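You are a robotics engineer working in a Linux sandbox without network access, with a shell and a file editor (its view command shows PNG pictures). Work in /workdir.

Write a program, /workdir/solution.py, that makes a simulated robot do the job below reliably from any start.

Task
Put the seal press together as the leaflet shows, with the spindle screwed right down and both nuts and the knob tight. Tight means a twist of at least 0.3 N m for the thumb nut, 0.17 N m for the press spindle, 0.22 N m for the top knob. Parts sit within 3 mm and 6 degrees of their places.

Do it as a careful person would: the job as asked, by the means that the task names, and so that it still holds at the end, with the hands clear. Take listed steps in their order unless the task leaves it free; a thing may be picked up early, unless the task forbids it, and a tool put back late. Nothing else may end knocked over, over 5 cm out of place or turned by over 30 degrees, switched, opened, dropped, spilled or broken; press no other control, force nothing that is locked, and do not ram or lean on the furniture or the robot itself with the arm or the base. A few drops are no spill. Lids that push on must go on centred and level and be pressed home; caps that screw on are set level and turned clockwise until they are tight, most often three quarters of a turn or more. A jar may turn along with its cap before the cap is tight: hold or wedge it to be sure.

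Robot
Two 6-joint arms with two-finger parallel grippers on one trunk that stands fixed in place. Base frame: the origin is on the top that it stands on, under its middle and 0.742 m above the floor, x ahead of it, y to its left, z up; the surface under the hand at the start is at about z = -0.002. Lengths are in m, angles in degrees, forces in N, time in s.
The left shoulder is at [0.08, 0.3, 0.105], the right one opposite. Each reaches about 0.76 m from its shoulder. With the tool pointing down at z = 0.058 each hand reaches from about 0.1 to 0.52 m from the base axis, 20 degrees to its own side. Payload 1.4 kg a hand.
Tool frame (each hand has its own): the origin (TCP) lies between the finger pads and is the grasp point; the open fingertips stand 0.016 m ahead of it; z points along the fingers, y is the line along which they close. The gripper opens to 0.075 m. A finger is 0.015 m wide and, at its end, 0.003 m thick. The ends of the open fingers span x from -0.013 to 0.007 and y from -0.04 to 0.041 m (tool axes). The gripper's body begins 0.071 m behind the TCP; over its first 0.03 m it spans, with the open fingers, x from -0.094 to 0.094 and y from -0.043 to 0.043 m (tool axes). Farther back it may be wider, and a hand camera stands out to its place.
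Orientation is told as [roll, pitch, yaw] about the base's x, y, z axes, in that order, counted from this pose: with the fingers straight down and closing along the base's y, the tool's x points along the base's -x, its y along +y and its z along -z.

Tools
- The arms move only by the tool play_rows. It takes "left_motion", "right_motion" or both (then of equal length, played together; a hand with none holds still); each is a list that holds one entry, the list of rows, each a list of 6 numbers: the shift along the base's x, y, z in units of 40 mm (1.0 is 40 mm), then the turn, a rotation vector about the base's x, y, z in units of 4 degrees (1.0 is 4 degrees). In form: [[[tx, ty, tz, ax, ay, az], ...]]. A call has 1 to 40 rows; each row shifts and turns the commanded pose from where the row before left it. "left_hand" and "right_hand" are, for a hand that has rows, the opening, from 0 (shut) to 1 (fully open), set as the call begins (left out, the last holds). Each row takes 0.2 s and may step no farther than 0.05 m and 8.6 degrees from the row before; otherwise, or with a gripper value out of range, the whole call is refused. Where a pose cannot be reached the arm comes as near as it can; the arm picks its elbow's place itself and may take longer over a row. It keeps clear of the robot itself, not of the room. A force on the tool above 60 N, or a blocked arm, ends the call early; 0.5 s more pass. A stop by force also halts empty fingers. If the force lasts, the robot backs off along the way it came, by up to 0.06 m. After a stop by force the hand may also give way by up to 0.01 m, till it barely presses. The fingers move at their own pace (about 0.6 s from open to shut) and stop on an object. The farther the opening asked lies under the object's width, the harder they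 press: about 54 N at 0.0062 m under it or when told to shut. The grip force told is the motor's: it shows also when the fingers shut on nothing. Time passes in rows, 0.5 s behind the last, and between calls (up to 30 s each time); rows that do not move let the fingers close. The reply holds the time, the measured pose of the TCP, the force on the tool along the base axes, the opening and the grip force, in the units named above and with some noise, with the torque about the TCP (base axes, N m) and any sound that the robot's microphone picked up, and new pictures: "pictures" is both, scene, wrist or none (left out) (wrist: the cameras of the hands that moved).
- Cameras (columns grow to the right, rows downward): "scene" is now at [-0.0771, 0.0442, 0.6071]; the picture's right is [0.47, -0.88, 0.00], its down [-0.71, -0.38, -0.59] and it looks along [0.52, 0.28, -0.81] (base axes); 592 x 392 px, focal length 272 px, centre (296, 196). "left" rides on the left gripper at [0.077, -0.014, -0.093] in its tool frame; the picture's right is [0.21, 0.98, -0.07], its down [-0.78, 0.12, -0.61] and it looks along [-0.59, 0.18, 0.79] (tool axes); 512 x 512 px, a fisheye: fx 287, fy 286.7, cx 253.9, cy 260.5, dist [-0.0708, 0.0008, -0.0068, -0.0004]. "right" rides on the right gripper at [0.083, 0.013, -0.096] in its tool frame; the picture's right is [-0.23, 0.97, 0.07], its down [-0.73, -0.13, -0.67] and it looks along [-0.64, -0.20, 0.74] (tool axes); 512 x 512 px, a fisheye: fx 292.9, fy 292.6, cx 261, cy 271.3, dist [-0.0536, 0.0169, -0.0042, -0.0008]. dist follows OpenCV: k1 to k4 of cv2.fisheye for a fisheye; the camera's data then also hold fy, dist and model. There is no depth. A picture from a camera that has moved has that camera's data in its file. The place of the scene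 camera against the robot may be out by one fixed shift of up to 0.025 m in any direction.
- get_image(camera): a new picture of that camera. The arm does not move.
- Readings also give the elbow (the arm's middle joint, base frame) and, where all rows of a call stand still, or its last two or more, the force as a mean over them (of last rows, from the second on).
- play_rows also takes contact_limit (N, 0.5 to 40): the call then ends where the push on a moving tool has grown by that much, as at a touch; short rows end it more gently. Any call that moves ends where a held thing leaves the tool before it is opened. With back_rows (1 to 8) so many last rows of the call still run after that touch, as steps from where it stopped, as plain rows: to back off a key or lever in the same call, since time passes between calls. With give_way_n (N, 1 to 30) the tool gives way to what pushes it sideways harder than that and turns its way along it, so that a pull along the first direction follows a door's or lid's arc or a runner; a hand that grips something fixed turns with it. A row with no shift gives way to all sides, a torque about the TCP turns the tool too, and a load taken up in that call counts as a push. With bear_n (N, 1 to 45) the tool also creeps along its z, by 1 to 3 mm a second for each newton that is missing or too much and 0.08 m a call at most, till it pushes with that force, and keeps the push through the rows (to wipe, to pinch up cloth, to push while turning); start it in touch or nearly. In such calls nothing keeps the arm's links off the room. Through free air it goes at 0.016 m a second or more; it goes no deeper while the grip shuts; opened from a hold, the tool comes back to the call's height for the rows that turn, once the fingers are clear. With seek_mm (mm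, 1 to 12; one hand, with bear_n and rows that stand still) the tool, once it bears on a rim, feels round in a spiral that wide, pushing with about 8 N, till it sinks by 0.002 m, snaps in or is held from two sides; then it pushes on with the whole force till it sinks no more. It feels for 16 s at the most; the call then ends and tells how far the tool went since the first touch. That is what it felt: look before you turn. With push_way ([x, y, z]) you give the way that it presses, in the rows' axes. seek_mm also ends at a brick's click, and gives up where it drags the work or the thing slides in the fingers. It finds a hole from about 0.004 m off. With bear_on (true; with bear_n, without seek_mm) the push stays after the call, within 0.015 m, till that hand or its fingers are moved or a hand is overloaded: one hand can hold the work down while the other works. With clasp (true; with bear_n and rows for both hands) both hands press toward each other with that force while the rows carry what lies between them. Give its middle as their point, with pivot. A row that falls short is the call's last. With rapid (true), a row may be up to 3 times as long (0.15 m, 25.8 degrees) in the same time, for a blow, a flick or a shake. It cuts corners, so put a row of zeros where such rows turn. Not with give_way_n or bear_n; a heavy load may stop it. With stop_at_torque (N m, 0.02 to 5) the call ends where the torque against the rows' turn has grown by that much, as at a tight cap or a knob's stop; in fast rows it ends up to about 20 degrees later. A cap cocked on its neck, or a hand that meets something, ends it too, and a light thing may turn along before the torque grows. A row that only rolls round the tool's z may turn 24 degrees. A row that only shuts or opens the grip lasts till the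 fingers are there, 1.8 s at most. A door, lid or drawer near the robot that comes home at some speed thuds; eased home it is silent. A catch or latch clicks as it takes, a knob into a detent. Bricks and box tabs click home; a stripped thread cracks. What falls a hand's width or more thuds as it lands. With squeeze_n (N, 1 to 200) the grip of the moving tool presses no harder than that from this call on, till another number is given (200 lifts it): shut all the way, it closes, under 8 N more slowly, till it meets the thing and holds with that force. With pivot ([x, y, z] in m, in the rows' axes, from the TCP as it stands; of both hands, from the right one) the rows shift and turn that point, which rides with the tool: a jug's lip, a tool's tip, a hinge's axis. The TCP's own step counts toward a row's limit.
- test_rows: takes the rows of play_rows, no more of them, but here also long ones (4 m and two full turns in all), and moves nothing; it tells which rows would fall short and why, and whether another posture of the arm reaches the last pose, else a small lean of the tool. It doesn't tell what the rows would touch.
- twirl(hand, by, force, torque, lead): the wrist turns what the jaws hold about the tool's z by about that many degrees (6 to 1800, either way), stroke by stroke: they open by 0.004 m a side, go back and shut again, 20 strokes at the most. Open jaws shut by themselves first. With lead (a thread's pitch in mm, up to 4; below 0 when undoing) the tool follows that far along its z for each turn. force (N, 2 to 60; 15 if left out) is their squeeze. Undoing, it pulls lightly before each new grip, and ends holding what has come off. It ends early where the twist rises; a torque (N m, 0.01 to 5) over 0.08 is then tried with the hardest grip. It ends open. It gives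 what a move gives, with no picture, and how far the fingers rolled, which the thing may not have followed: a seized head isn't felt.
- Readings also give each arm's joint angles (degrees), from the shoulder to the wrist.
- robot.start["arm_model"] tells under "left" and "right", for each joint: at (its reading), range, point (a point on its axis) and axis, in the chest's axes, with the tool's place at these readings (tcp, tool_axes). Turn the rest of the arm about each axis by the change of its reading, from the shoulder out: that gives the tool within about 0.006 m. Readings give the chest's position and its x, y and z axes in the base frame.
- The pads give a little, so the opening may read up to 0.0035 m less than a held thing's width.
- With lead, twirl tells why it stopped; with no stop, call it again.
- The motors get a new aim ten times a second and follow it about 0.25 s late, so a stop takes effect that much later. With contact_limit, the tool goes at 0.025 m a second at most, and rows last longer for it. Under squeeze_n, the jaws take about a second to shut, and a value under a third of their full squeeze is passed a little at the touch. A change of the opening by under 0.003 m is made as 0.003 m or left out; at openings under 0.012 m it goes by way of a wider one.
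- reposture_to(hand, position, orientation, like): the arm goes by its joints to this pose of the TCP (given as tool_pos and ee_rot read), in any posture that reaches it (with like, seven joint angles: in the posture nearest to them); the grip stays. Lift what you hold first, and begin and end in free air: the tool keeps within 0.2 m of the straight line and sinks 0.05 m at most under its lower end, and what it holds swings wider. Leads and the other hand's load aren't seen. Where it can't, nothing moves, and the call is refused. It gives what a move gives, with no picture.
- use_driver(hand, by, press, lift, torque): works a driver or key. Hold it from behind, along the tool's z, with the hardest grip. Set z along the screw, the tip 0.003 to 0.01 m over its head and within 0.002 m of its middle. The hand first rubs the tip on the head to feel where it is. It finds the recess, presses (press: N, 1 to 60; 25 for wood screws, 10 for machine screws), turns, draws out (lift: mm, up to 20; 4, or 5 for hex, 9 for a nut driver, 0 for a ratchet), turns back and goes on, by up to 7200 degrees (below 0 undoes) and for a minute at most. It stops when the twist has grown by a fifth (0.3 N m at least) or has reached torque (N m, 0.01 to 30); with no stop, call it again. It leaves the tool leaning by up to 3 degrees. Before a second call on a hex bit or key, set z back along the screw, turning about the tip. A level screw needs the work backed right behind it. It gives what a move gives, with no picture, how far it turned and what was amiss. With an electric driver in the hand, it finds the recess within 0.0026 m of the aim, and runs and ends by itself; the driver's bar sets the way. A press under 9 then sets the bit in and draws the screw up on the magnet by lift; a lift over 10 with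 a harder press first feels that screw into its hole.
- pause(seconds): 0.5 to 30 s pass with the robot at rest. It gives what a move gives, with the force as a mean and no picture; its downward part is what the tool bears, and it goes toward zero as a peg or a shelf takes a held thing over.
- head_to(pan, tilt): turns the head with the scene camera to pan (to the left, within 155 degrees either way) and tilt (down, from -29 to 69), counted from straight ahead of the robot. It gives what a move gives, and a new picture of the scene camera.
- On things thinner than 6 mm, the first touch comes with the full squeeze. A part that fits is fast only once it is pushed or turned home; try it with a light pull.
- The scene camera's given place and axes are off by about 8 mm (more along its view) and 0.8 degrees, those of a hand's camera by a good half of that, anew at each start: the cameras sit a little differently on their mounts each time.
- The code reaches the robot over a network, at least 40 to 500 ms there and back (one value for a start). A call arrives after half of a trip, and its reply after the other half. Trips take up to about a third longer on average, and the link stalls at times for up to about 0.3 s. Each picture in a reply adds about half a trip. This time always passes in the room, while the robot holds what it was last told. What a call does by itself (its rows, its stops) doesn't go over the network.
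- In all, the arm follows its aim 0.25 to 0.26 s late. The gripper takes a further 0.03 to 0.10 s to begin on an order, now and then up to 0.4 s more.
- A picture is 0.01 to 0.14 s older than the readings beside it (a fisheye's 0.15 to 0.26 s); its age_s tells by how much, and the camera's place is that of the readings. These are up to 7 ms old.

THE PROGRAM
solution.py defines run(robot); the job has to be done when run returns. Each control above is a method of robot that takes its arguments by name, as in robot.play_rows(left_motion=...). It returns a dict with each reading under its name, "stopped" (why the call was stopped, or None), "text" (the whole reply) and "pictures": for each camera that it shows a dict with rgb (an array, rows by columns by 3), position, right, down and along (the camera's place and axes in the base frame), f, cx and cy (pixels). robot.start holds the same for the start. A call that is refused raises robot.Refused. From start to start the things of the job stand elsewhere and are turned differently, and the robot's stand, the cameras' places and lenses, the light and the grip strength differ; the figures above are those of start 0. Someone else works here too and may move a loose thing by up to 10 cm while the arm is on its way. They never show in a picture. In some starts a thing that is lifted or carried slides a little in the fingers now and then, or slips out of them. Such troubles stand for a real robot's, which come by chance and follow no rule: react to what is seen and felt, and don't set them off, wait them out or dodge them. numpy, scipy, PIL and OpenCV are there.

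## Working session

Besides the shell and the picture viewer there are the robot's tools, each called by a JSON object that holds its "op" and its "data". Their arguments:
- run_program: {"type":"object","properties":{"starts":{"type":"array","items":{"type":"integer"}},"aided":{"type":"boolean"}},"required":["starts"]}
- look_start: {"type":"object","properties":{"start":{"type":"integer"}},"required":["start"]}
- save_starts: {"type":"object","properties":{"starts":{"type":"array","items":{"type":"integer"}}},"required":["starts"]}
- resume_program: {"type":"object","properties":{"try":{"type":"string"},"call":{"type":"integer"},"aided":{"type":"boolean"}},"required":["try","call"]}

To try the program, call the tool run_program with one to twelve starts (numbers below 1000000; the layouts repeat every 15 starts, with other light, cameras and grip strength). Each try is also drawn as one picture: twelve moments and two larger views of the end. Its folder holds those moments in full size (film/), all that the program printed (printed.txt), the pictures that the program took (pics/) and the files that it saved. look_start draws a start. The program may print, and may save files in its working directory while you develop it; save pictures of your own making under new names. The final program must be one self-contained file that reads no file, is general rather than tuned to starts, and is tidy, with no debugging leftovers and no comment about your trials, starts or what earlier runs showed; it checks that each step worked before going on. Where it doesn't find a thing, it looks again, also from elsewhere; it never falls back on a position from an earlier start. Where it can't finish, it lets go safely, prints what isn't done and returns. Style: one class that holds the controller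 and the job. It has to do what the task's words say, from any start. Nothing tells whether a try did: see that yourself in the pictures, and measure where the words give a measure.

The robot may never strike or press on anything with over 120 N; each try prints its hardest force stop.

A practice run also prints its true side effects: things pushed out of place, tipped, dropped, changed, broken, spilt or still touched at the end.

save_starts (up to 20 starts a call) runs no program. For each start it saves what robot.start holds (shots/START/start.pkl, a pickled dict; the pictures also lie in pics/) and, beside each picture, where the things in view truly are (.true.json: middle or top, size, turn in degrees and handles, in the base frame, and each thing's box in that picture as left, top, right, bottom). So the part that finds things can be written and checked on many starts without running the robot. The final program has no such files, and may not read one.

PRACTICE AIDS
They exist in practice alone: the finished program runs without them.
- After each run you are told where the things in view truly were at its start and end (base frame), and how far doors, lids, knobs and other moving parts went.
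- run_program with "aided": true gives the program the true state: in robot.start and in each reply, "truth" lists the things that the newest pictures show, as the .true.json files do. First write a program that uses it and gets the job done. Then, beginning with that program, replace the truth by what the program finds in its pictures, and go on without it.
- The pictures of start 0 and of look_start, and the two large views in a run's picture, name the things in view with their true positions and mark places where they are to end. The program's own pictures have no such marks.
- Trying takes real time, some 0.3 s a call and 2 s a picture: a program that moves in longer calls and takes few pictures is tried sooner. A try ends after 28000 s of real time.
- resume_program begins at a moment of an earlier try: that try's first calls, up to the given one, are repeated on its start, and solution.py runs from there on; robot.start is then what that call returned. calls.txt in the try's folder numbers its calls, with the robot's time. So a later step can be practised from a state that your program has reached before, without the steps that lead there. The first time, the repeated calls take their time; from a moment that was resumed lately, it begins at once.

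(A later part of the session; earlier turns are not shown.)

```bash
cd /workdir && cat src/60_find.py
```

```text
    # ------------------------------------------------------------ finding things

    def unexplained(self, picture):
        """The mask of what is neither the robot nor a thing already found, and the mask of the table in that."""
        mask, eye, backdrop = picture["free"].copy(), self.camera(picture), self.leaflet_and_wall()
        blot(mask, picture, self.furniture, inverse(eye), 2)
        table = blot(mask, picture, self.solids(thing for thing in self.kit if thing.found), inverse(eye), 1).copy()
        rows, columns = np.nonzero(table)
        ways = sight_lines(picture, np.c_[columns, rows]) @ eye[:3, :3].T
        points = eye[:3, 3] - ways * eye[2, 3] / np.minimum(ways[:, 2:], -1e-3)
        table[rows, columns] = self.within(points, 0.85) & (room_between(points[:, None], 0, backdrop[1:]) > 0)
        return mask, blot(table, picture, backdrop[:1], inverse(eye), 2)

    def within(self, points, reach):
        return (np.min([norm(points[:, :2] - arm.foot[:2]) for arm in self.arms], 0) < reach) & (points[:, 0] > -0.12)

    def resting(self, kind, face, points, spins):
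        """Poses of a thing that lies on that face with its middle over these points."""
        rest = turn(Y, face * DEG) @ shift(z=-MIDDLES[kind] * self.size)
        height = self.mean[self.table_slot][0] - min(part.corners[:, 2].min() for part in moved(SHAPES[kind], rest, self.size))
        height += 5.5 * self.mm * (kind == "spindle" and face == 0)
        if kind != "base":
            on_base = (np.abs(carry(inverse(self.place(self.base)), points)[:, :2]) < np.array([110, 45]) * self.mm).all(1)
            height = height + 14.7 * self.mm * on_base
        return shift(points[:, 0], points[:, 1], height) @ turn(Z, spins) @ rest

    def guesses(self, kind, face, picture, maps, points):
        """The few places among these points where the colours look most like that thing, each with the points tested."""
        lean = turn(Y, face * DEG) @ shift(z=-MIDDLES[kind])
        core, probes = ({paint: carry(inverse(lean), tops) for paint, tops in top_points(moved(SHAPES[kind], lean), *extent).items()}
                        for extent in ((0.04 if kind == "base" else 0.021, 10), (0.2, 48)))

        def score(marks, spots, spin):
            frames = inverse(self.camera(picture)) @ self.resting(kind, face, spots, spin)
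            return paint_shares(picture, maps, marks, rescaled(frames, 1 / self.size)).prod(0) ** (1 / len(marks))
        likely = points[np.argsort(-score(core, points, 0))[:1000]]
        spins = [0] if kind in ROUND and face != 90 else np.arange(0, 360 if face else 180, 7.5) * DEG
        scores = np.array([score(probes, likely, spin) for spin in spins])
        for _ in range(4):
            spin, index = np.unravel_index(scores.argmax(), scores.shape)
            for flip in (0, np.pi)[:(scores[spin, index] > 0.3) * (1 + (face == 90))]:
                yield self.resting(kind, face, likely[[index]], spins[spin] + flip)[0], probes
            scores[:, norm(likely - likely[index]) < 0.025] = 0

    def judge(self, kind, picture, maps, free, place, probes):
        """How strongly the picture shows such a thing near that place (0 if it doesn't), with the place and the fit."""
        self.stand_in.kind = kind
        self.expect(self.stand_in, place, (5, 5, 3, 1.5, 1.5, 12 if kind in ROUND else 6))
        view, own = self.view_of(self.stand_in, picture), np.zeros(len(self.mean), bool)
        own[self.stand_in.slot] = own[self.size_slot] = True
        fit = self.match(picture, SHAPES[kind], lambda state: view(np.where(own, state, self.mean)), free)
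        if fit is None or fit.shown < 0.6 or fit.length.sum() < 20:
            return 0, place, fit
        fit.colours = paint_shares(picture, maps, probes, fit.frame[None])[1:, 0]
        spare = fit.score - FAINT.get(kind, 0.7) - (abs(place[2, 2]) < 0.5 and kind != "spindle") * 9 / fit.length.sum()
        merit = (spare + 0.05) * fit.shown * fit.length.sum() * norm(fit.frame[:3, 3]) * np.sqrt(fit.colours.mean())
        return merit * (spare > 0 and fit.colours.min() > 0.22), place, fit

    def discover(self, picture, things):
        """Looks for these things in a picture: anywhere, or round where they last were. The spindle stands only in its block."""
        (free, table), eye = self.unexplained(picture), self.camera(picture)
        if table.sum() < 2000:
            return
        maps = paint_maps(picture, table, 0.08 * picture["f"] / eye[2, 3])
        points = np.array(list(product(np.arange(-0.1, 0.85, 0.004), np.arange(-0.9, 0.9, 0.004), [0.01])))
        points = points[self.within(points, 0.75) & (norm(points - eye[:3, 3]) < max(2.2 * eye[2, 3] - 0.12, 0.33))]
        hints = cv2.dilate(np.max([maps[paint] for paint in PAINTS if paint != "polish"], 0) * table, np.ones((5, 5)))
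        pixels = project(picture, carry(inverse(eye), points)).round().astype(int).clip(0, np.subtract(free.shape[::-1], 1))
        hints = hints[pixels[:, 1], pixels[:, 0]]
        points = points[np.argsort(-hints)[:min(np.count_nonzero(hints > 0.25), 20000)]]
        for thing in things:
            trials = [(0, None, None)]
            for face in FACES.get(thing.kind, (0,)):
                mask, spots = table, points if thing.rest is None else points[norm(points - self.middle(thing)) < 0.15]
                if (thing.kind, face) == ("spindle", 0):
                    mask, spots = picture["free"], np.array([self.middle(block) for block in self.things if block.kind == "block"])
                shown = {paint: np.where(free if paint == "hole" else mask, values, 0.25) for paint, values in maps.items()}
                if len(spots):
                    trials += [self.judge(thing.kind, picture, shown, free | mask, *guess)
                               for guess in self.guesses(thing.kind, face, picture, shown, spots)]
            merit, place, fit = max(trials, key=lambda trial: trial[0])
            if merit:
                self.welcome(thing, place, picture, fit)
                table &= blot(free, picture, self.solids([thing]), inverse(self.camera(picture)), 1)

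    def welcome(self, thing, place, picture, fit):
        """Takes a thing as found, and gives up smaller ones that were only a piece of it."""
        self.expect(thing, place, (60, 60, 0, 0, 0, 20) if thing is self.base else (60, 60, 1.5, 1.5, 1.5, 20))
        thing.found = self.take_in(thing, picture, fit)
        for other in self.things:
            if (KIT.index(other.kind) > KIT.index(thing.kind) and not other.fitted
                    and room_between(self.middle(other)[None, None], 0, self.solids([thing]))[0] < 0.003):
                other.found, other.rest = False, None

    def review(self, picture):
        self.sight_all(picture, 0.3 if picture["arm"] else 2)
        if not all(thing.found for thing in self.kit):
            self.discover(picture, [thing for thing in self.kit if not thing.found])

    # ------------------------------------------------------------ viewpoints

    def overview(self, pan):
        for arm in self.arms:
            self.park(arm)
        self.call("head_to", pan=pan, tilt=53)
        return self.develop(self.reply["pictures"]["scene"])

    def view(self, arm, point, height, roll=0, tilt=0):
        """A picture of a point from about that height above it, with the hand turned about so."""
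        bearing = heading(point - arm.foot)
        rolls, tilts, backs, ups = np.array(list(product(np.arange(-100, 101, 25) * DEG, np.arange(0, 46, 15) * DEG,
                                                         (-0.1, -0.04, 0, 0.05, 0.1, 0.2), (0, 0.04)))).T
        frames = shift(*point) @ shift(z=height + ups) @ turn(Z, bearing) @ shift(-backs)
        tools = frames @ turn(Y, -tilts) @ turn(Z, rolls) @ DOWN
        postures = self.posture(arm, tools)
        sights = unit(carry(inverse(tools), [point])[:, 0] - arm.lens[:3, 3])
        cost = (np.abs(rolls - roll) + np.abs(tilts - tilt) + 4 * np.abs(backs) + 5 * ups
                + 8 * np.maximum(norm(sights - unit(np.array([-0.3, 0, 1]))) - 0.2, 0))
        cost[joint_room(postures) < 2 * DEG] = np.inf
        order = np.argsort(cost)[:min(100, np.isfinite(cost).sum())]
        margin = 0.02 if arm.lessons > 2 else 0.035
        clear = order[self.clearance(arm, postures[order], self.obstacles(arm), FULL_OPENING) > margin] if len(order) else []
        if not len(clear):
            raise RuntimeError("there is no place to look from")
        self.travel(arm, postures[clear[0]], None if arm.held else FULL_OPENING)
        return self.look(arm)

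    def arm_for(self, point):
        """The working arm, unless the point is much nearer to the other and far from it."""
        return min(self.arms, key=lambda arm: max(norm((point - arm.foot)[:2]), 0.64 * (arm is not self.worker)))

    def train(self, arm):
        """Learns an arm's errors from five good views of the base."""
        for roll, tilt in ((0, 0), (-75, 0), (-50, 30), (25, 30), (75, 0), (25, 0), (-25, 15), (50, 15), (-50, 0), (0, 30)):
            if arm.lessons < 5:
                picture = self.view(arm, self.middle(self.base), 0.16, roll * DEG, tilt * DEG)
                self.sight_fingers(picture)
                if self.sight(self.base, picture):
                    self.sight_parts(picture)
                    arm.lessons += 1
        if arm.lessons < 3:
            raise RuntimeError(f"the {arm.hand} hand's camera does not show the base")

    def lookouts(self, hint):
        """Pictures from more and more places, beginning round a point."""
        spots = [carry(shift(*arm.foot[:2]) @ turn(Z, bearing * DEG), X * radius)
                 for arm, radius, bearing in product(self.arms, (0.2, 0.52), (-45, 0, 45))]
        for count, point in enumerate([hint, *sorted(spots, key=lambda spot: norm(spot - hint))]):
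            if count % 4 == 1:
                yield self.overview((0, 20, -20)[count // 4])
            with suppress(RuntimeError):
                yield self.view(self.arm_for(point), point, 0.16, (0, 50, -50)[count % 3] * DEG)

    def survey(self):
        """Finds the base, the leaflet and the loose things, and gets to know the arm that is nearer to the base."""
        for pan in (0, 25, -25, 0):
            picture = self.overview(pan)
            self.discover(picture, [self.base])
            if self.base.found:
                break
            self.base.rest = None
        else:
            raise RuntimeError("the base of the press is not to be seen")
        self.place_leaflet(picture)
        self.discover(picture, self.kit[1:])
        self.worker = min(self.arms, key=lambda arm: norm(arm.foot - self.middle(self.base)))
        self.train(self.worker)
        self.place_leaflet(picture)
        pictures = self.lookouts(self.tool(self.worker, self.worker.parking)[:3, 3] * [1, 1, 0])
        while len(self.things) < len(self.kit) and (picture := next(pictures, None)):
            self.review(picture)

    def place_leaflet(self, picture):
        """Finds the leaflet, and takes the room behind it as walled off."""
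        base = self.place(self.base)
        facing = turn(Z, np.pi * (base[:2, 1] @ (base - self.camera(picture))[:2, 3] < 0))
        front, width = find_leaflet(picture, inverse(self.camera(picture)) @ base @ facing)
        corners = [(x, y, z) for x in (-500, 500) for y, z in ((0, 0), (0, 15), (360, 632), (460, 0))]
        wall = box("wall", 4000, 2000, -100, 1500, 0, 1000 + (front[1, 3] + 0.45 * width) / MM, 500)
        self.backdrop = moved([solid("paper", corners, 40)], facing @ front, width) + moved([wall], facing)

    def locate(self, thing):
        """Finds a loose part, and looks at it from close by till two pictures in a row agree on how it lies."""
        pictures = self.lookouts(self.middle(self.base if thing.rest is None else thing) * [1, 1, 0])
        for attempt in range(24):
            if thing.found or attempt == 0 and thing.rest is not None:
                place, known, thing.found = self.place(thing), thing.found, False
                arm = self.arm_for(self.middle(thing))
                self.train(arm)
                picture = self.view(arm, self.middle(thing), 0.09, (0, 50, -50)[attempt % 3] * DEG)
                self.review(picture)
                thing.found = thing.found or thing.rest is not None and bool(self.sight(thing, picture, 1))
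                if known and thing.found and (norm((self.place(thing) - place)[:3, 2:].T) < (0.4, 0.04)).all():
                    return
            if not thing.found and (picture := next(pictures, None)):
                thing.rest = thing.rest if attempt < 1 else None
                self.review(picture)
        raise RuntimeError(f"the {thing.kind} is not to be found")
```

```bash
cd /workdir && sed -n 1,300p src/70_job.py
```

```text
    # ------------------------------------------------------------ choosing a grasp

    def grasp(self, kind, spins, tilts):
        """Poses of the tool on a part, in the part's axes. They come from its top, from its side or from its foot."""
        end = np.sign(np.cos(tilts)) * (np.abs(np.cos(tilts)) > np.cos(STEEPEST))
        height = PARTS[kind].grip * self.mm + 0.002 * np.abs(np.sin(2 * tilts)) * end - 0.003 * (end < 0)
        return shift(z=height) @ turn(Z, spins) @ turn(Y, -tilts) @ DOWN @ shift(z=-0.005 - 0.003 * np.abs(end))

    def grasps(self, kind, place):
        """The grasps that come from above on a part at that place, with level jaws, and their tilts against its axis."""
        up = place[2, :3]
        spins = heading(up) + np.arange(24) * 15 * DEG if kind in ROUND else (0, np.pi)
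        spins, tilts = np.array(list(product(spins, np.arange(-24, 24) * 7.5 * DEG))).T
        grasps = self.grasp(kind, spins, tilts)
        good = (grasps[:, :3, 2] @ up < -np.cos(STEEPEST)) & (np.abs(grasps[:, :3, 1] @ up) < 0.2)
        return grasps[good], tilts[good]

    def rate(self, arm, tools, lifts, width, *spared):
        """A cost for each pose at which to grip or let go, coming from that far off."""
        low, high = self.posture(arm, tools), self.posture(arm, pose(position=lifts) @ tools)
        slack = np.minimum(joint_room(low), joint_room(high))
        cost = np.where(slack > 0, np.abs(low[:, 5]) + np.maximum(4 - slack / DEG, 0) / 2, np.inf)
        good = np.flatnonzero(slack > 0)
        if len(good):
            *obstacles, table = self.obstacles(arm, *spared)
            room = room_between(*self.body(arm, [*low[good], *high[good]], width), obstacles).reshape(2, -1).min(0)
            cost[good] += np.where(room > 0, np.maximum(0.012 - room, 0) / 0.003, np.inf)
            points, radii = self.body(arm, low[good], width)
            cost[good] += np.where(room_between(points, radii + np.minimum(radii - 0.0025, 0.008), [table]) > 0, 0, np.inf)
        return cost

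    def lifts(self, kind, places, grasps):
        """The way by which the hand comes and goes: along the fingers, but straight up from the spindle's block."""
        standing = (places[..., 2, 2:3] > 0.7) & (kind == "spindle")
        return np.where(standing, 0.04 * Z, 0.035 * unit(0.5 * Z - (places @ grasps)[..., :3, 2]))

    def rate_grasps(self, arm, thing, places, grasps):
        width = PARTS[thing.kind].width * self.mm + 0.014
        return self.rate(arm, places @ grasps, self.lifts(thing.kind, places, grasps), width, thing)

    def seats(self, kind, x):
        """The poses, in the base's axes, in which a part may go home."""
        centre, spins = [x * self.mm, 0], np.arange(24) * 15 * DEG if kind in ROUND else np.array([0, np.pi])
        for host in self.things:
            if host.fitted and host.kind == HOSTS.get(kind):
                place = inverse(self.place(self.base)) @ self.place(host)
                centre, spins = carry(place, Z * 0.04)[:2], spins + wrap(heading(place[:, 0]), np.pi / 2)
        return shift(*centre, PARTS[kind].seat * self.mm) @ turn(Z, spins)

    def nearest_seat(self, thing, x):
        seats = self.seats(thing.kind, x)
        return seats[norm(gap(self.spot(thing), seats)[:, 3:]).argmin()]

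    def rate_seats(self, thing, seats, grasp):
        arm, part, tools = self.worker, PARTS[thing.kind], self.place(self.base) @ seats @ grasp
        cost = self.rate(arm, tools, Z * ((part.gates[0] - part.seat) * self.mm + 0.01), part.width * self.mm + 0.01, thing)
        if thing.kind in CAPS:
            return np.max([np.roll(cost, step) for step in range(9)], 0)
        return cost + 12 * norm((seats @ grasp @ arm.lens)[:, :2, 3])

    def choose_grasp(self, thing, place, x):
        """The best grasp by which the working arm can take a part at that place and also fit it, if there is one."""
        grasps, tilts = self.grasps(thing.kind, place)
        cost = self.rate_grasps(self.worker, thing, place, grasps) + np.where(np.abs(tilts) < 70 * DEG, np.abs(tilts) / (8 * DEG), np.inf)
        seats, best, least = self.seats(thing.kind, x), None, np.inf
        while cost.min(initial=np.inf) < least:
            index = cost.argmin()
            total = cost[index] + self.rate_seats(thing, seats, grasps[index]).min()
            if total < least:
                best, least = grasps[index], total
            cost[tilts == tilts[index]] = np.inf
        return best

    # ------------------------------------------------------------ taking a part

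    def seize(self, arm, thing, grasp):
        part, lift = PARTS[thing.kind], self.lifts(thing.kind, self.place(thing), grasp)
        self.travel(arm, self.posture(arm, shift(*lift) @ self.place(thing) @ grasp), FULL_OPENING)
        for share in (0.9, 0.6, 0.6):
            self.settle(arm, shift(*share * lift) @ self.place(thing) @ grasp, -unit(lift))
            self.expect(thing, self.place(thing), (2, 2, 1, 0.3, 0.3, 1))
            if not self.sight(thing, self.look(arm)):
                raise RuntimeError(f"the {thing.kind} is not where it was")
            if share < 0.9 and norm(np.cross(unit(lift), (self.tool(arm) - self.place(thing) @ grasp)[:3, 3])) < 0.003:
                break
        self.grip(arm, part.width * self.mm + 0.014)
        place = self.place(thing)
        self.slide(arm, place @ grasp, 0.15)
        self.follow(arm, [arm.aim])
        if (self.tool(arm) - place @ grasp)[2, 3] > 0.004:
            raise RuntimeError(f"the fingers met something at the {thing.kind}")
        self.grip(arm, 0, part.squeeze)
        hold, planned = inverse(self.tool(arm)) @ place, inverse(grasp)
        pivot = Z * part.grip * self.mm
        rotation = (turn(Y, gap(grasp, inverse(hold))[4] * -1) @ planned)[:3, :3]
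        arm.held = thing
        self.expect(thing, self.tool(arm) @ pose(rotation, carry(hold, pivot) * [1, 0, 1] - rotation @ pivot), np.zeros(6))
        self.check_grip(arm)

    def take(self, arm, thing, grasp):
        self.seize(arm, thing, grasp)
        self.slide(arm, shift(*self.lifts(thing.kind, self.place(thing), grasp)) @ self.tool(arm))
        arm.aim = arm.joints
        self.sight_load(arm, self.look(arm))

    def holds(self, arm, thing):
        return abs(arm.width + 0.0012 - PARTS[thing.kind].width * self.mm) < 0.004

    def check_grip(self, arm):
        if not self.holds(arm, arm.held):
            raise RuntimeError(f"the {arm.held.kind} is not in the fingers")

    def sight_load(self, arm, picture):
        """Finds how the part sits in the fingers, also if it has slid."""
        self.check_grip(arm)
        for spread in ((0.7, 0.7, 0.7, 0.5, 0.5 if arm.held.kind in ROUND else 1.5, 0.5), (4, 1, 4, 1, 5, 1)):
            self.expect(arm.held, self.place(arm.held), spread)
            if self.sight(arm.held, picture) is not False:
                return
        raise RuntimeError(f"the {arm.held.kind} sits badly in the fingers")

    def let_go(self, arm, fitted, lift=0.04):
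        thing, place = arm.held, self.place(arm.held)
        self.grip(arm, arm.width + 0.012)
        arm.held, thing.fitted = None, fitted
        self.expect(thing, place, (1.5, 1.5, 1.5, 1, 1, 1))
        self.rise(arm, lift)

    # ------------------------------------------------------------ getting a part to where it can be taken

    def rim(self, thing):
        return np.vstack([part.points[::8] for part in SHAPES[thing.kind]]) * self.size

    def room_for(self, arm, thing, places):
        """How far a part at each of these places would be from everything else on the table."""
        return room_between(carry(np.array(places), self.rim(thing)), 0, self.obstacles(arm, thing)[:-1])

    def free_places(self, arm, thing, face):
        """Places near the base where an arm might lay a part down on that face, the handiest first."""
        spins, *spots = np.array(list(product(np.arange(0, 360, 30) * DEG, *[np.arange(-0.3, 0.31, 0.025)] * 2))).T
        places = self.resting(thing.kind, face, self.middle(self.base) + np.c_[(*spots, 0 * spins)], spins)
        working, own = (norm(places[:, :2, 3] - side.foot[:2]) for side in (self.worker, arm))
        good = (np.hypot(*spots) < 0.32) & (np.abs(working - 0.33) < 0.14) & (own < 0.52) & (places[:, 0, 3] > 0.08)
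        room = self.room_for(arm, thing, places[good])
        cost = np.abs(working - 0.33)[good] + 0.3 * norm(places[good, :3, 3] - self.middle(thing)) - 10 * room
        return places[good][np.argsort(np.where(room > 0.012, cost, np.inf))[:min(np.count_nonzero(room > 0.012), 200)]]

    @staticmethod
    def release(places, grasp):
        """Where to let go of a part for it to come to rest at these places: a little askew, if the hand leans too far."""
        tools = places @ grasp
        lean = np.arctan2(tools[..., 2, 0], -tools[..., 2, 2])
        return shift(z=0.003) @ tools @ turn(Y, np.clip(np.clip(lean, -39 * DEG, 39 * DEG) - lean, -14 * DEG, 14 * DEG)) @ inverse(grasp)

    def places_for(self, arm, thing, places, grasp):
        """Those of the places at which that grasp can let go from above, the best first."""
        places = places @ turn(Z, -heading(grasp[:, 2]) * (thing.kind in ROUND))
        places = places[(self.release(places, grasp) @ grasp)[:, 2, 2] < -np.cos(STEEPEST)]
        cost = self.rate_grasps(arm, thing, self.release(places, grasp), grasp) + np.arange(len(places)) / 50
        return places[np.argsort(cost)[:np.isfinite(cost).sum()]]

    def put_down(self, arm, place):
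        thing = arm.held
        spot = inverse(self.place(self.base)) @ self.release(place, self.hold(arm))
        self.travel(arm, np.clip(self.posture(arm, self.hand_for(arm, shift(z=0.025) @ spot)), *LIMITS))
        self.hover(arm, shift(z=0.006) @ spot, 0.005, 0)
        self.sink(arm, spot[2, 3] - 0.011)
        self.let_go(arm, False)
        self.expect(thing, place, (4, 4, 1, 1, 1, 4))

    def staging(self, thing, x):
        """An arm, a grasp and a place on the table that bring a part nearer to being taken for fitting, if there are any."""
        def fits(goal):
            return self.choose_grasp(thing, goal, x) is not None

        def stands_up(goal):
            holds, leans = self.grasps(thing.kind, goal)
            return self.rate_grasps(self.worker, thing, goal, holds[np.abs(leans) < 55 * DEG]).min() < 2
        place = self.place(thing)
        grasps, tilts = self.grasps(thing.kind, place)
        aims = [(0, fits), (90, stands_up), (90, lambda goal: True)][:2 - round(place[2, 2])]
        for (face, serves), arm in product([(90, fits)] if thing.kind == "spindle" else aims, (self.worker, self.other(self.worker))):
            cost = self.rate_grasps(arm, thing, place, grasps) + np.arccos(-0.999 * (place @ grasps)[:, 2, 2]) / (15 * DEG)
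            cost[np.abs(np.abs(tilts) - face * DEG) > 55 * DEG] = np.inf
            places = self.free_places(arm, thing, face)
            for index in np.argsort(cost)[:min(np.isfinite(cost).sum(), 8)]:
                for goal in filter(serves, self.places_for(arm, thing, places, grasps[index])[:30 if face else 6]):
                    return arm, grasps[index], goal
        return None

    def drag(self, thing):
        """Draws a long part that lies far off nearer by one of its ends, and tells whether that could be done."""
        arm, place = self.arm_for(self.middle(thing)), self.place(thing)
        tools = np.vstack([place @ shift(end * self.mm, 0, 0.003) @ self.grasps(thing.kind, place)[0] for end in ENDS[thing.kind]])
        way = (arm.foot - self.middle(thing)) * [1, 1, 0]
        pull, opening = 0.06 * unit(way), PARTS[thing.kind].width * self.mm + 0.02
        cost = self.rate(arm, tools, 0.04 * Z, opening, thing) + self.rate(arm, tools, pull, opening, thing) + 5 * tools[:, 2, 2]
        if norm(way) < 0.5 or np.isinf(cost.min()) or self.room_for(arm, thing, [shift(*pull) @ place])[0] < 0:
            return False
        tool = tools[cost.argmin()]
        self.travel(arm, self.posture(arm, shift(z=0.04) @ tool), opening)
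        self.slide(arm, tool, 0.2)
        self.grip(arm, 0, 15)
        self.slide(arm, shift(*pull) @ tool, 0.15)
        self.grip(arm, opening)
        self.rise(arm, 0.04)
        return True

    def shoves(self, arm, thing):
        """Points at which to push a part and how far, those first that make it easiest to take."""
        place, options = self.place(thing), []
        grasps = self.grasps(thing.kind, place)[0]
        grasps = grasps[::5] if len(grasps) > 100 else grasps
        if thing.kind in ROUND:
            levers = [(0, way) for way in (self.place(self.base) @ turn(Z, np.arange(12) * 30 * DEG))[:, :3, 0]]
        else:
            levers = [(end, side * place[:3, axis]) for end, axis in ((-1, 1), (1, 1), (0, 1), (0, 0)) for side in (-1, 1)]
        for (end, way), length in product(levers, (0.04, 0.1 if thing.kind in ROUND else 0.06)):
            steps = np.linspace(0, length, 6) / (1 + abs(end))
            swings = steps * end * (way @ place[:3, 1]) / 0.045
            places = pose(position=steps[:, None] * way) @ place @ turn(Z, swings)
            room = self.room_for(arm, thing, places)
            if room.min() > min(room[0], 0.003) - 0.003:
                ease = min(self.rate_grasps(arm, thing, places[-1], grasps).min(), 10)
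                reaches = norm((places[-1] @ grasps @ inverse(HAND))[:, :2, 3] - arm.foot[:2])
                strain = 60 * max(reaches.min() - 0.38, 0.3 - reaches.mean(), 0)
                point = self.middle(thing) + 0.045 * end * place[:3, 0]
                rear = ((carry(place, self.rim(thing)) - point) @ way).min()
                options.append((ease + strain + 20 * length, point + rear * way, length * way))
        return [option[1:] for option in sorted(options, key=lambda option: option[0])]

    def shove(self, thing):
        """Pushes a part over the table, with the fingers as a fork, to where it is easier to take."""
        veers, tilts, rolls, backs, heights = np.array(list(product(
            np.array([-120, -60, -25, 0, 25, 60, 120]) * DEG, np.array([8, 22, 35, 45, 55]) * DEG, np.arange(4) * np.pi / 2,
            (0.012, 0.02, 0.03, 0.045), (0.009, 0.02)[:1 + (self.middle(thing)[2] > 0.019)]))).T
        for arm in sorted(self.arms, key=lambda arm: arm is not self.arm_for(self.middle(thing))):
            for point, push in self.shoves(arm, thing):
                tips, leans = point - backs[:, None] * unit(push), heading(point - arm.foot) + veers
                tools = (shift(*tips[:, :2].T, self.mean[self.table_slot][0] + heights) @ turn(Z, leans) @ turn(Y, -tilts)
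                         @ turn(Z, heading(push) + rolls - leans) @ DOWN @ shift(z=-0.014))
                pushes = push + backs[:, None] * unit(push)
                cost = self.rate(arm, tools, 0.045 * Z, FORK) + 3 * tilts + 2 * np.abs(np.sin(rolls)) + 100 * heights + 30 * backs
                for share in (0.5, 1):
                    good = np.isfinite(cost)
                    cost[good] += self.rate(arm, tools[good], share * pushes[good], FORK, thing) if good.any() else 0
                if np.isfinite(cost).any():
                    tool, push = tools[cost.argmin()], pushes[cost.argmin()]
                    self.travel(arm, self.posture(arm, shift(z=0.045) @ tool), FORK)
                    self.slide(arm, tool, 0.2)
                    self.slide(arm, shift(*push) @ tool, 0.15)
                    return self.rise(arm, 0.045)
        raise RuntimeError(f"the {thing.kind} is out of reach")

    def fetch(self, thing, x):
        """Takes a part into the working hand so that it can be fitted."""
        for _ in range(8):
            self.locate(thing)
            grasp = self.choose_grasp(thing, self.place(thing), x)
            if grasp is not None:
                return self.take(self.worker, thing, grasp)
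            arm, grasp, goal = self.staging(thing, x) or (None,) * 3
            if arm:
                self.train(arm)
                self.sight_all(self.view(arm, self.middle(thing), 0.09))
                self.take(arm, thing, grasp)
                self.put_down(arm, goal)
            elif thing.kind in ROUND or not self.drag(thing):
                self.shove(thing)
        raise RuntimeError(f"the {thing.kind} can't be taken")

    # ------------------------------------------------------------ fitting a part

    def hold(self, arm):
        """The pose of the tool in the axes of what it holds."""
        return inverse(self.place(arm.held)) @ self.tool(arm)

    def hand_for(self, arm, spot):
        """The pose of the tool that puts what it holds at a pose given in the base's axes."""
        return self.place(self.base) @ spot @ self.hold(arm)

    def spot(self, thing):
        return inverse(self.place(self.base)) @ self.place(thing)

    def inspect(self, arm):
        picture = self.look(arm)
        self.sight_load(arm, picture)
        self.sight_all(picture, 0.22)

    def hover(self, arm, spot, tolerance, looks):
        """Brings the held part to a pose given in the base's axes."""
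        for attempt in range(looks + 2):
            self.settle(arm, self.hand_for(arm, spot))
            if attempt < looks:
                self.inspect(arm)
            miss = gap(spot, self.spot(arm.held))
            if norm(miss[:2]) + (0 if arm.held.kind in ROUND else 0.03 * abs(miss[5])) < tolerance * (1 + attempt / 4):
                break
        arm.friction = self.reply[arm.hand + "_force"][2]
```

```bash
cd /workdir && sed -n 301,600p src/70_job.py
```

```text
    def push(self, arm):
        """How hard the hand presses down, beyond what it read in free air."""
        return self.reply[arm.hand + "_force"][2] - arm.friction

    def lower(self, arm, height, stride=0.08):
        """Aims the held part straight at a height over the base's foot, and tells how far it stays above that."""
        aim = self.tool(arm, arm.aim)
        lead = aim[2, 3] - self.tool(arm)[2, 3]
        self.slide(arm, shift(z=height - self.spot(arm.held)[2, 3] - lead) @ aim, stride)
        self.check_grip(arm)
        return self.spot(arm.held)[2, 3] - height

    def sink(self, arm, goal, step=0.002):
        """Lowers the held part step by step to a height, and tells whether nothing held it up."""
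        start = self.spot(arm.held)[2, 3]
        heights = np.linspace(start, goal, max(int((start - goal) / step), 0) + 2)[1:]
        return all(self.lower(arm, height, 25 * step) < 0.003 and self.push(arm) < 6 for height in heights)

    def stir(self, arm, twist):
        """Moves the held part round in a small circle and to and fro about its axis."""
        phase = np.linspace(0, 2 * np.pi, 10)[1:]
        size = np.r_[np.ones(8), 0] * 0.8 * MM
        centre = shift(*self.middle(arm.held))
        moves = shift(size * np.cos(phase), size * np.sin(phase)) @ centre @ turn(Z, twist * np.sin(phase)) @ inverse(centre)
        self.follow(arm, self.posture(arm, moves @ self.tool(arm, arm.aim)))

    def pass_gate(self, arm, seat, gate):
        """Gets the held part past a rim at that height, by light taps round where the cameras show it.
        Gives the seat as it was felt."""
        for attempt, offset in enumerate(SEARCH):
            self.hover(arm, shift(*offset, gate + 0.004 - seat[2, 3]) @ seat, 0.7 * MM, (2, 1, 0, 0)[attempt % 4])
            self.sink(arm, gate - 0.005)
            if self.spot(arm.held)[2, 3] > gate - 0.003:
                self.stir(arm, 8 * DEG if arm.held.kind == "fly arm" else DEG)
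                self.sink(arm, gate - 0.005)
            if self.spot(arm.held)[2, 3] < gate - 0.003:
                return shift(*offset) @ seat
            self.lower(arm, gate + 0.004)
            arm.aim = arm.joints
        raise RuntimeError(f"the {arm.held.kind} does not go on")

    def push_home(self, arm, seat):
        """Lowers the held part as far as it goes. Where it binds, it is stirred and centred anew in turn."""
        for attempt in range(7):
            if self.sink(arm, seat[2, 3] + 0.003, 0.005):
                self.sink(arm, seat[2, 3] - 0.005)
            height = (self.spot(arm.held) - seat)[2, 3]
            if height < 0.002 + attempt * 0.4 * MM:
                return
            if attempt % 2:
                self.hover(arm, shift(z=height + 0.002) @ seat, 0.7 * MM, 1)
            else:
                self.stir(arm, DEG)

    def bring(self, thing, x):
        """Carries the held part over its seat, and gives that seat."""
        arm, part, seats = self.worker, PARTS[thing.kind], self.seats(thing.kind, x)
        seat = seats[self.rate_seats(thing, seats, self.hold(arm)).argmin()]
        above = shift(z=(part.gates[0] - part.seat) * self.mm + 0.012) @ seat
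        self.travel(arm, np.clip(self.posture(arm, self.hand_for(arm, above)), *LIMITS))
        self.inspect(arm)
        return seat

    def set_on(self, thing, seat):
        """Threads the held part on from where it is, and lets go of it."""
        arm = self.worker
        gates = [gate * self.mm for gate in PARTS[thing.kind].gates if gate * self.mm < self.spot(thing)[2, 3] + 0.003]
        if thing.kind in CAPS:
            self.start_thread(arm, seat, PARTS[thing.kind].gates[0] * self.mm)
        else:
            for gate in gates:
                seat = self.pass_gate(arm, seat, gate)
            self.push_home(arm, shift(z=SPINDLE_THREAD * self.mm * (thing.kind == "spindle")) @ seat)
        self.let_go(arm, True, 0.03)

    def set_right(self, thing, x):
        """Takes hold again of a part that has stuck on its way home."""
        grasp = self.choose_grasp(thing, self.place(thing), x)
        if grasp is None:
            raise RuntimeError(f"the {thing.kind} does not sit home")
        self.seize(self.worker, thing, grasp)
        self.inspect(self.worker)
        self.set_on(thing, self.nearest_seat(thing, x))

    # ------------------------------------------------------------ screwing

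    def arc(self, arm, thing, tool, angles):
        """Postures that turn a pose of the tool about a part's axis, and follow its thread."""
        centre = shift(*self.place(thing)[:3, 3])
        lead = shift(z=angles * PARTS[thing.kind].pitch * MM / (2 * np.pi))
        return self.posture(arm, lead @ centre @ turn(Z, angles) @ inverse(centre) @ tool)

    def sweep(self, arm, thing, tool):
        """The angles, falling, through which that pose of the tool can be turned about a part."""
        angles = np.arange(48, -49, -1) * 5 * DEG
        postures = self.arc(arm, thing, tool, angles)
        room = room_between(*self.body(arm, postures, PARTS[thing.kind].width * self.mm + 0.012), self.obstacles(arm, thing))
        bad = (joint_room(postures) < DEG) | (room < 0.001) | (norm(np.gradient(postures, axis=0)) > 15 * DEG)
        run = np.cumsum(bad)
        return angles[(run == run[48]) & ~bad & ~bad[48]]

    def stroke(self, arm, thing, tool, angles, stride=1.7, **options):
        return self.follow(arm, spread_rows([arm.aim, *self.arc(arm, thing, tool, angles)], stride), rapid=True, **options)

    def is_fast(self, arm):
        """Pulls lightly on the held part, which comes up if it is loose."""
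        rest = self.spot(arm.held)[2, 3]
        for lift in np.arange(1, 11, 1.5) * MM:
            if self.lower(arm, rest + lift) < -0.005 or self.push(arm) < -12:
                self.lower(arm, rest)
                return True
        return False

    def start_thread(self, arm, seat, gate):
        """Sets the held part on its thread and turns it till a light pull shows that it has caught."""
        thing = arm.held
        for offset in SEARCH[:5]:
            self.hover(arm, shift(*offset, gate + 0.004 - seat[2, 3]) @ seat, 0.7 * MM, 2)
            self.sink(arm, seat[2, 3])
            tool = self.tool(arm, arm.aim)
            angles = self.sweep(arm, thing, tool)
            angles = np.r_[0, angles[angles < 0]]
            self.stroke(arm, thing, tool, angles, 1, stop_at_torque=0.25)
            if self.is_fast(arm):
                return
            self.stroke(arm, thing, shift(z=0.012) @ tool, angles[::-1])
            arm.aim = arm.joints
        raise RuntimeError(f"the {thing.kind} does not catch its thread")

    def screw_down(self, thing, x):
        """Turns a part that sits on its thread, stroke by stroke, till it is tight."""
        arm, part, seat = self.worker, PARTS[thing.kind], self.place(self.base) @ self.seats(thing.kind, x)[0]
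        self.expect(thing, shift(z=0.014) @ seat, np.zeros(6))
        upright = shift(*seat[:3, 3]) @ turn(Z, heading(seat[:3, 3] - arm.foot))
        spins, tilts = np.array(list(product((0, -70, 70), (0, 6, 12, 18, 24, 30)))).T * DEG
        options = [(tool, self.sweep(arm, thing, tool), tilt) for tool, tilt in zip(upright @ self.grasp(thing.kind, spins, tilts), tilts)]
        tool, angles, _ = max(options, key=lambda option: len(option[1]) - option[2] / (2 * DEG))
        if len(angles) < 4:
            raise RuntimeError(f"there is no room to turn the {thing.kind}")
        opening, now, drags, tight = part.width * self.mm + 0.012, 0, [0.05], False
        self.travel(arm, np.clip(self.posture(arm, tool @ shift(z=-0.045)), *LIMITS), opening)
        self.slide(arm, tool, 0.2)
        for _ in range(int(9 * 2 * np.pi / np.ptp(angles))):
            self.stroke(arm, thing, tool, angles[angles >= now][::-1])
            arm.aim = arm.joints
            self.grip(arm, 0, 25)
            if not self.holds(arm, thing):
                self.lose(thing, seat @ shift(y=0.03))
                raise RuntimeError(f"the {thing.kind} is not on its thread")
            start = heading(self.tool(arm)[:, 1])
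            free = self.stroke(arm, thing, shift(z=-MM) @ tool, angles, stop_at_torque=0.2)
            drags += [self.twist(arm)] * free
            self.grip(arm, opening)
            now = angles[0] - max(wrap(start - heading(self.tool(arm)[:, 1]) - 3) + 3, 0)
            if not free:
                now, tight = self.tighten(thing, tool, now, angles, np.median(drags) + part.twist)
            if tight:
                return self.slide(arm, self.tool(arm) @ shift(z=-0.035))
        raise RuntimeError(f"the {thing.kind} does not get tight")

    def twist(self, arm):
        return self.reply[arm.hand + "_ft_torque"][2]

    def tighten(self, thing, tool, now, angles, needed):
        """Turns on in small steps with the hardest grip, till the twist is well over what is needed or the pads slip.
        Tells the angle reached and whether the part is tight."""
        arm, start, twists = self.worker, min(angles[0], angles.mean() + 25 * DEG), []
        self.stroke(arm, thing, tool, np.linspace(now, start, 12))
        arm.aim = arm.joints
        self.grip(arm, 0)
        for now in angles[angles < start][:14]:
            self.follow(arm, self.arc(arm, thing, tool, np.array([now])))
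            twists.append(self.twist(arm) - needed)
            if np.count_nonzero(np.array(twists) > 0.25) > 1 or twists[-1] > 0.4:
                break
        self.grip(arm, arm.width + 0.013)
        return now, max(twists) > 0.08

    def find_square(self):
        """Learns how the square of the spindle has come to stand."""
        spindle, vote = self.kit[KIT.index("spindle")], 0
        for roll in (-60, -20, 20, 60):
            picture = self.view(self.worker, self.middle(spindle), 0.05, roll * DEG, 15 * DEG)
            self.sight_all(picture)
            vote += square_vote(picture, rescaled(inverse(self.camera(picture)) @ self.place(spindle), 1 / self.size))
        self.expect(spindle, self.place(spindle) @ turn(Z, np.angle(vote) / 4), (0.3, 0.3, 0.5, 0.2, 0.2, 0))

    # ------------------------------------------------------------ the job

    def lose(self, thing, place):
        """A part may have fallen from that place: it is to be looked for down there."""
        thing.fitted = thing.found = False
        self.expect(thing, shift(z=self.mean[self.table_slot][0] - place[2, 3]) @ place, np.zeros(6))

    def suppose(self, thing, seat, height):
        self.expect(thing, self.place(self.base) @ shift(z=height) @ seat, (1, 1, 2, 1, 1, 1.5))

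    def sight_on_seat(self, thing, seat, picture):
        """Looks for a part's outline and paint at every height over its seat, and tells whether it is there."""
        part, paint, likeness = PARTS[thing.kind], SHAPES[thing.kind][0].paint, {}
        maps, probes = paint_maps(picture, self.unexplained(picture)[1], 120), {paint: top_points(SHAPES[thing.kind], 0.2, 48)[paint]}
        for height in np.arange(0, part.gates[0] - part.seat + 3, 4) * self.mm:
            self.suppose(thing, seat, height)
            fit = self.trace(thing, picture)
            if fit and fit.score > 0.55 and paint_shares(picture, maps, probes, fit.frame[None]) > 0.2:
                likeness[height] = fit.score + 0.05 * (height == 0)
        self.suppose(thing, seat, max(likeness, key=likeness.get, default=0))
        return bool(likeness and self.sight(thing, picture))

    def height_on_seat(self, thing, x):
        """How far above its seat the cameras show a part to sit, or None if it isn't on there."""
        if thing.rest is None:
            self.lose(thing, self.place(self.base) @ self.seats(thing.kind, x)[0])
        seat, heights = self.nearest_seat(thing, x), []
        *aside, height = (self.spot(thing) - seat)[:3, 3]
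        if norm(aside) > 0.02:
            return None
        thing.fitted = thing.found = True
        for roll in (0, 60, -60):
            self.suppose(thing, seat, max(height, 0, *heights))
            picture = self.view(self.worker, self.middle(thing), 0.05, roll * DEG, 15 * DEG)
            self.sight(self.base, picture)
            if self.sight_on_seat(thing, seat, picture):
                heights.append((self.spot(thing) - seat)[2, 3])
                if heights[-1] < HOME_WITHIN:
                    return heights[-1]
        if not heights:
            return self.lose(thing, self.place(self.base) @ seat @ shift(y=0.03))
        self.suppose(thing, seat, np.median(heights))
        return np.median(heights)

    def recover(self):
        """Frees the hands after any trouble: lays down what they hold, and lifts them."""
        for arm in self.arms:
            thing, arm.aim = arm.held, arm.joints
            if thing and arm.width > 0.008:
                with suppress(RuntimeError):
                    spot, grasp = self.spot(thing), self.hold(arm)
                    self.rise(arm, max(0.12 * self.size * (norm(spot[:2, 3]) < 0.08) - spot[2, 3], 0.02))
                    places = self.free_places(arm, thing, 90 if thing.kind == "spindle" else 0)
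                    for place in self.places_for(arm, thing, places, grasp)[:1]:
                        self.put_down(arm, place)
            if arm.held:
                self.let_go(arm, False)
                self.lose(thing, self.place(thing))
            elif self.clearance(arm, [arm.joints], self.obstacles(arm))[0] < 0.015:
                self.grip(arm, arm.width + 0.012)
                self.rise(arm, 0.04)

    def step(self, kind, x):
        """Fits one part. Each round begins with a look at its seat, and does what is still missing."""
        thing = min((thing for thing in self.kit if thing.kind == kind and not thing.fitted),
                    key=lambda thing: 1 if thing.rest is None else norm(self.middle(thing) - self.middle(self.base)))
        loose = bool(PARTS[kind].pitch)
        for _ in range(14):
            try:
                height = self.height_on_seat(thing, x)
                if height is None:
                    if kind == "fly arm":
                        self.find_square()
                    loose = bool(PARTS[kind].pitch)
                    self.fetch(thing, x)
                    self.set_on(thing, self.bring(thing, x))
                elif height < HOME_WITHIN and not loose:
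                    return
                elif PARTS[kind].pitch:
                    self.screw_down(thing, x)
                    loose = False
                else:
                    self.set_right(thing, x)
            except RuntimeError as trouble:
                print(f"Trouble: {trouble}.")
                self.recover()
        raise RuntimeError(f"the {kind} could not be fitted")

    def work(self):
        try:
            if self.worker is None:
                self.survey()
            for step in STEPS[len(self.done):]:
                self.step(*step)
                self.done.append(step)
            print("The seal press is put together.")
        except RuntimeError as trouble:
            print(f"Stopped: {trouble}. Not fitted:", ", ".join(kind for kind, _ in STEPS[len(self.done):]))
        for arm in self.arms:
            with suppress(RuntimeError):
                self.park(arm)


def run(robot):
    SealPress(robot).work()
```

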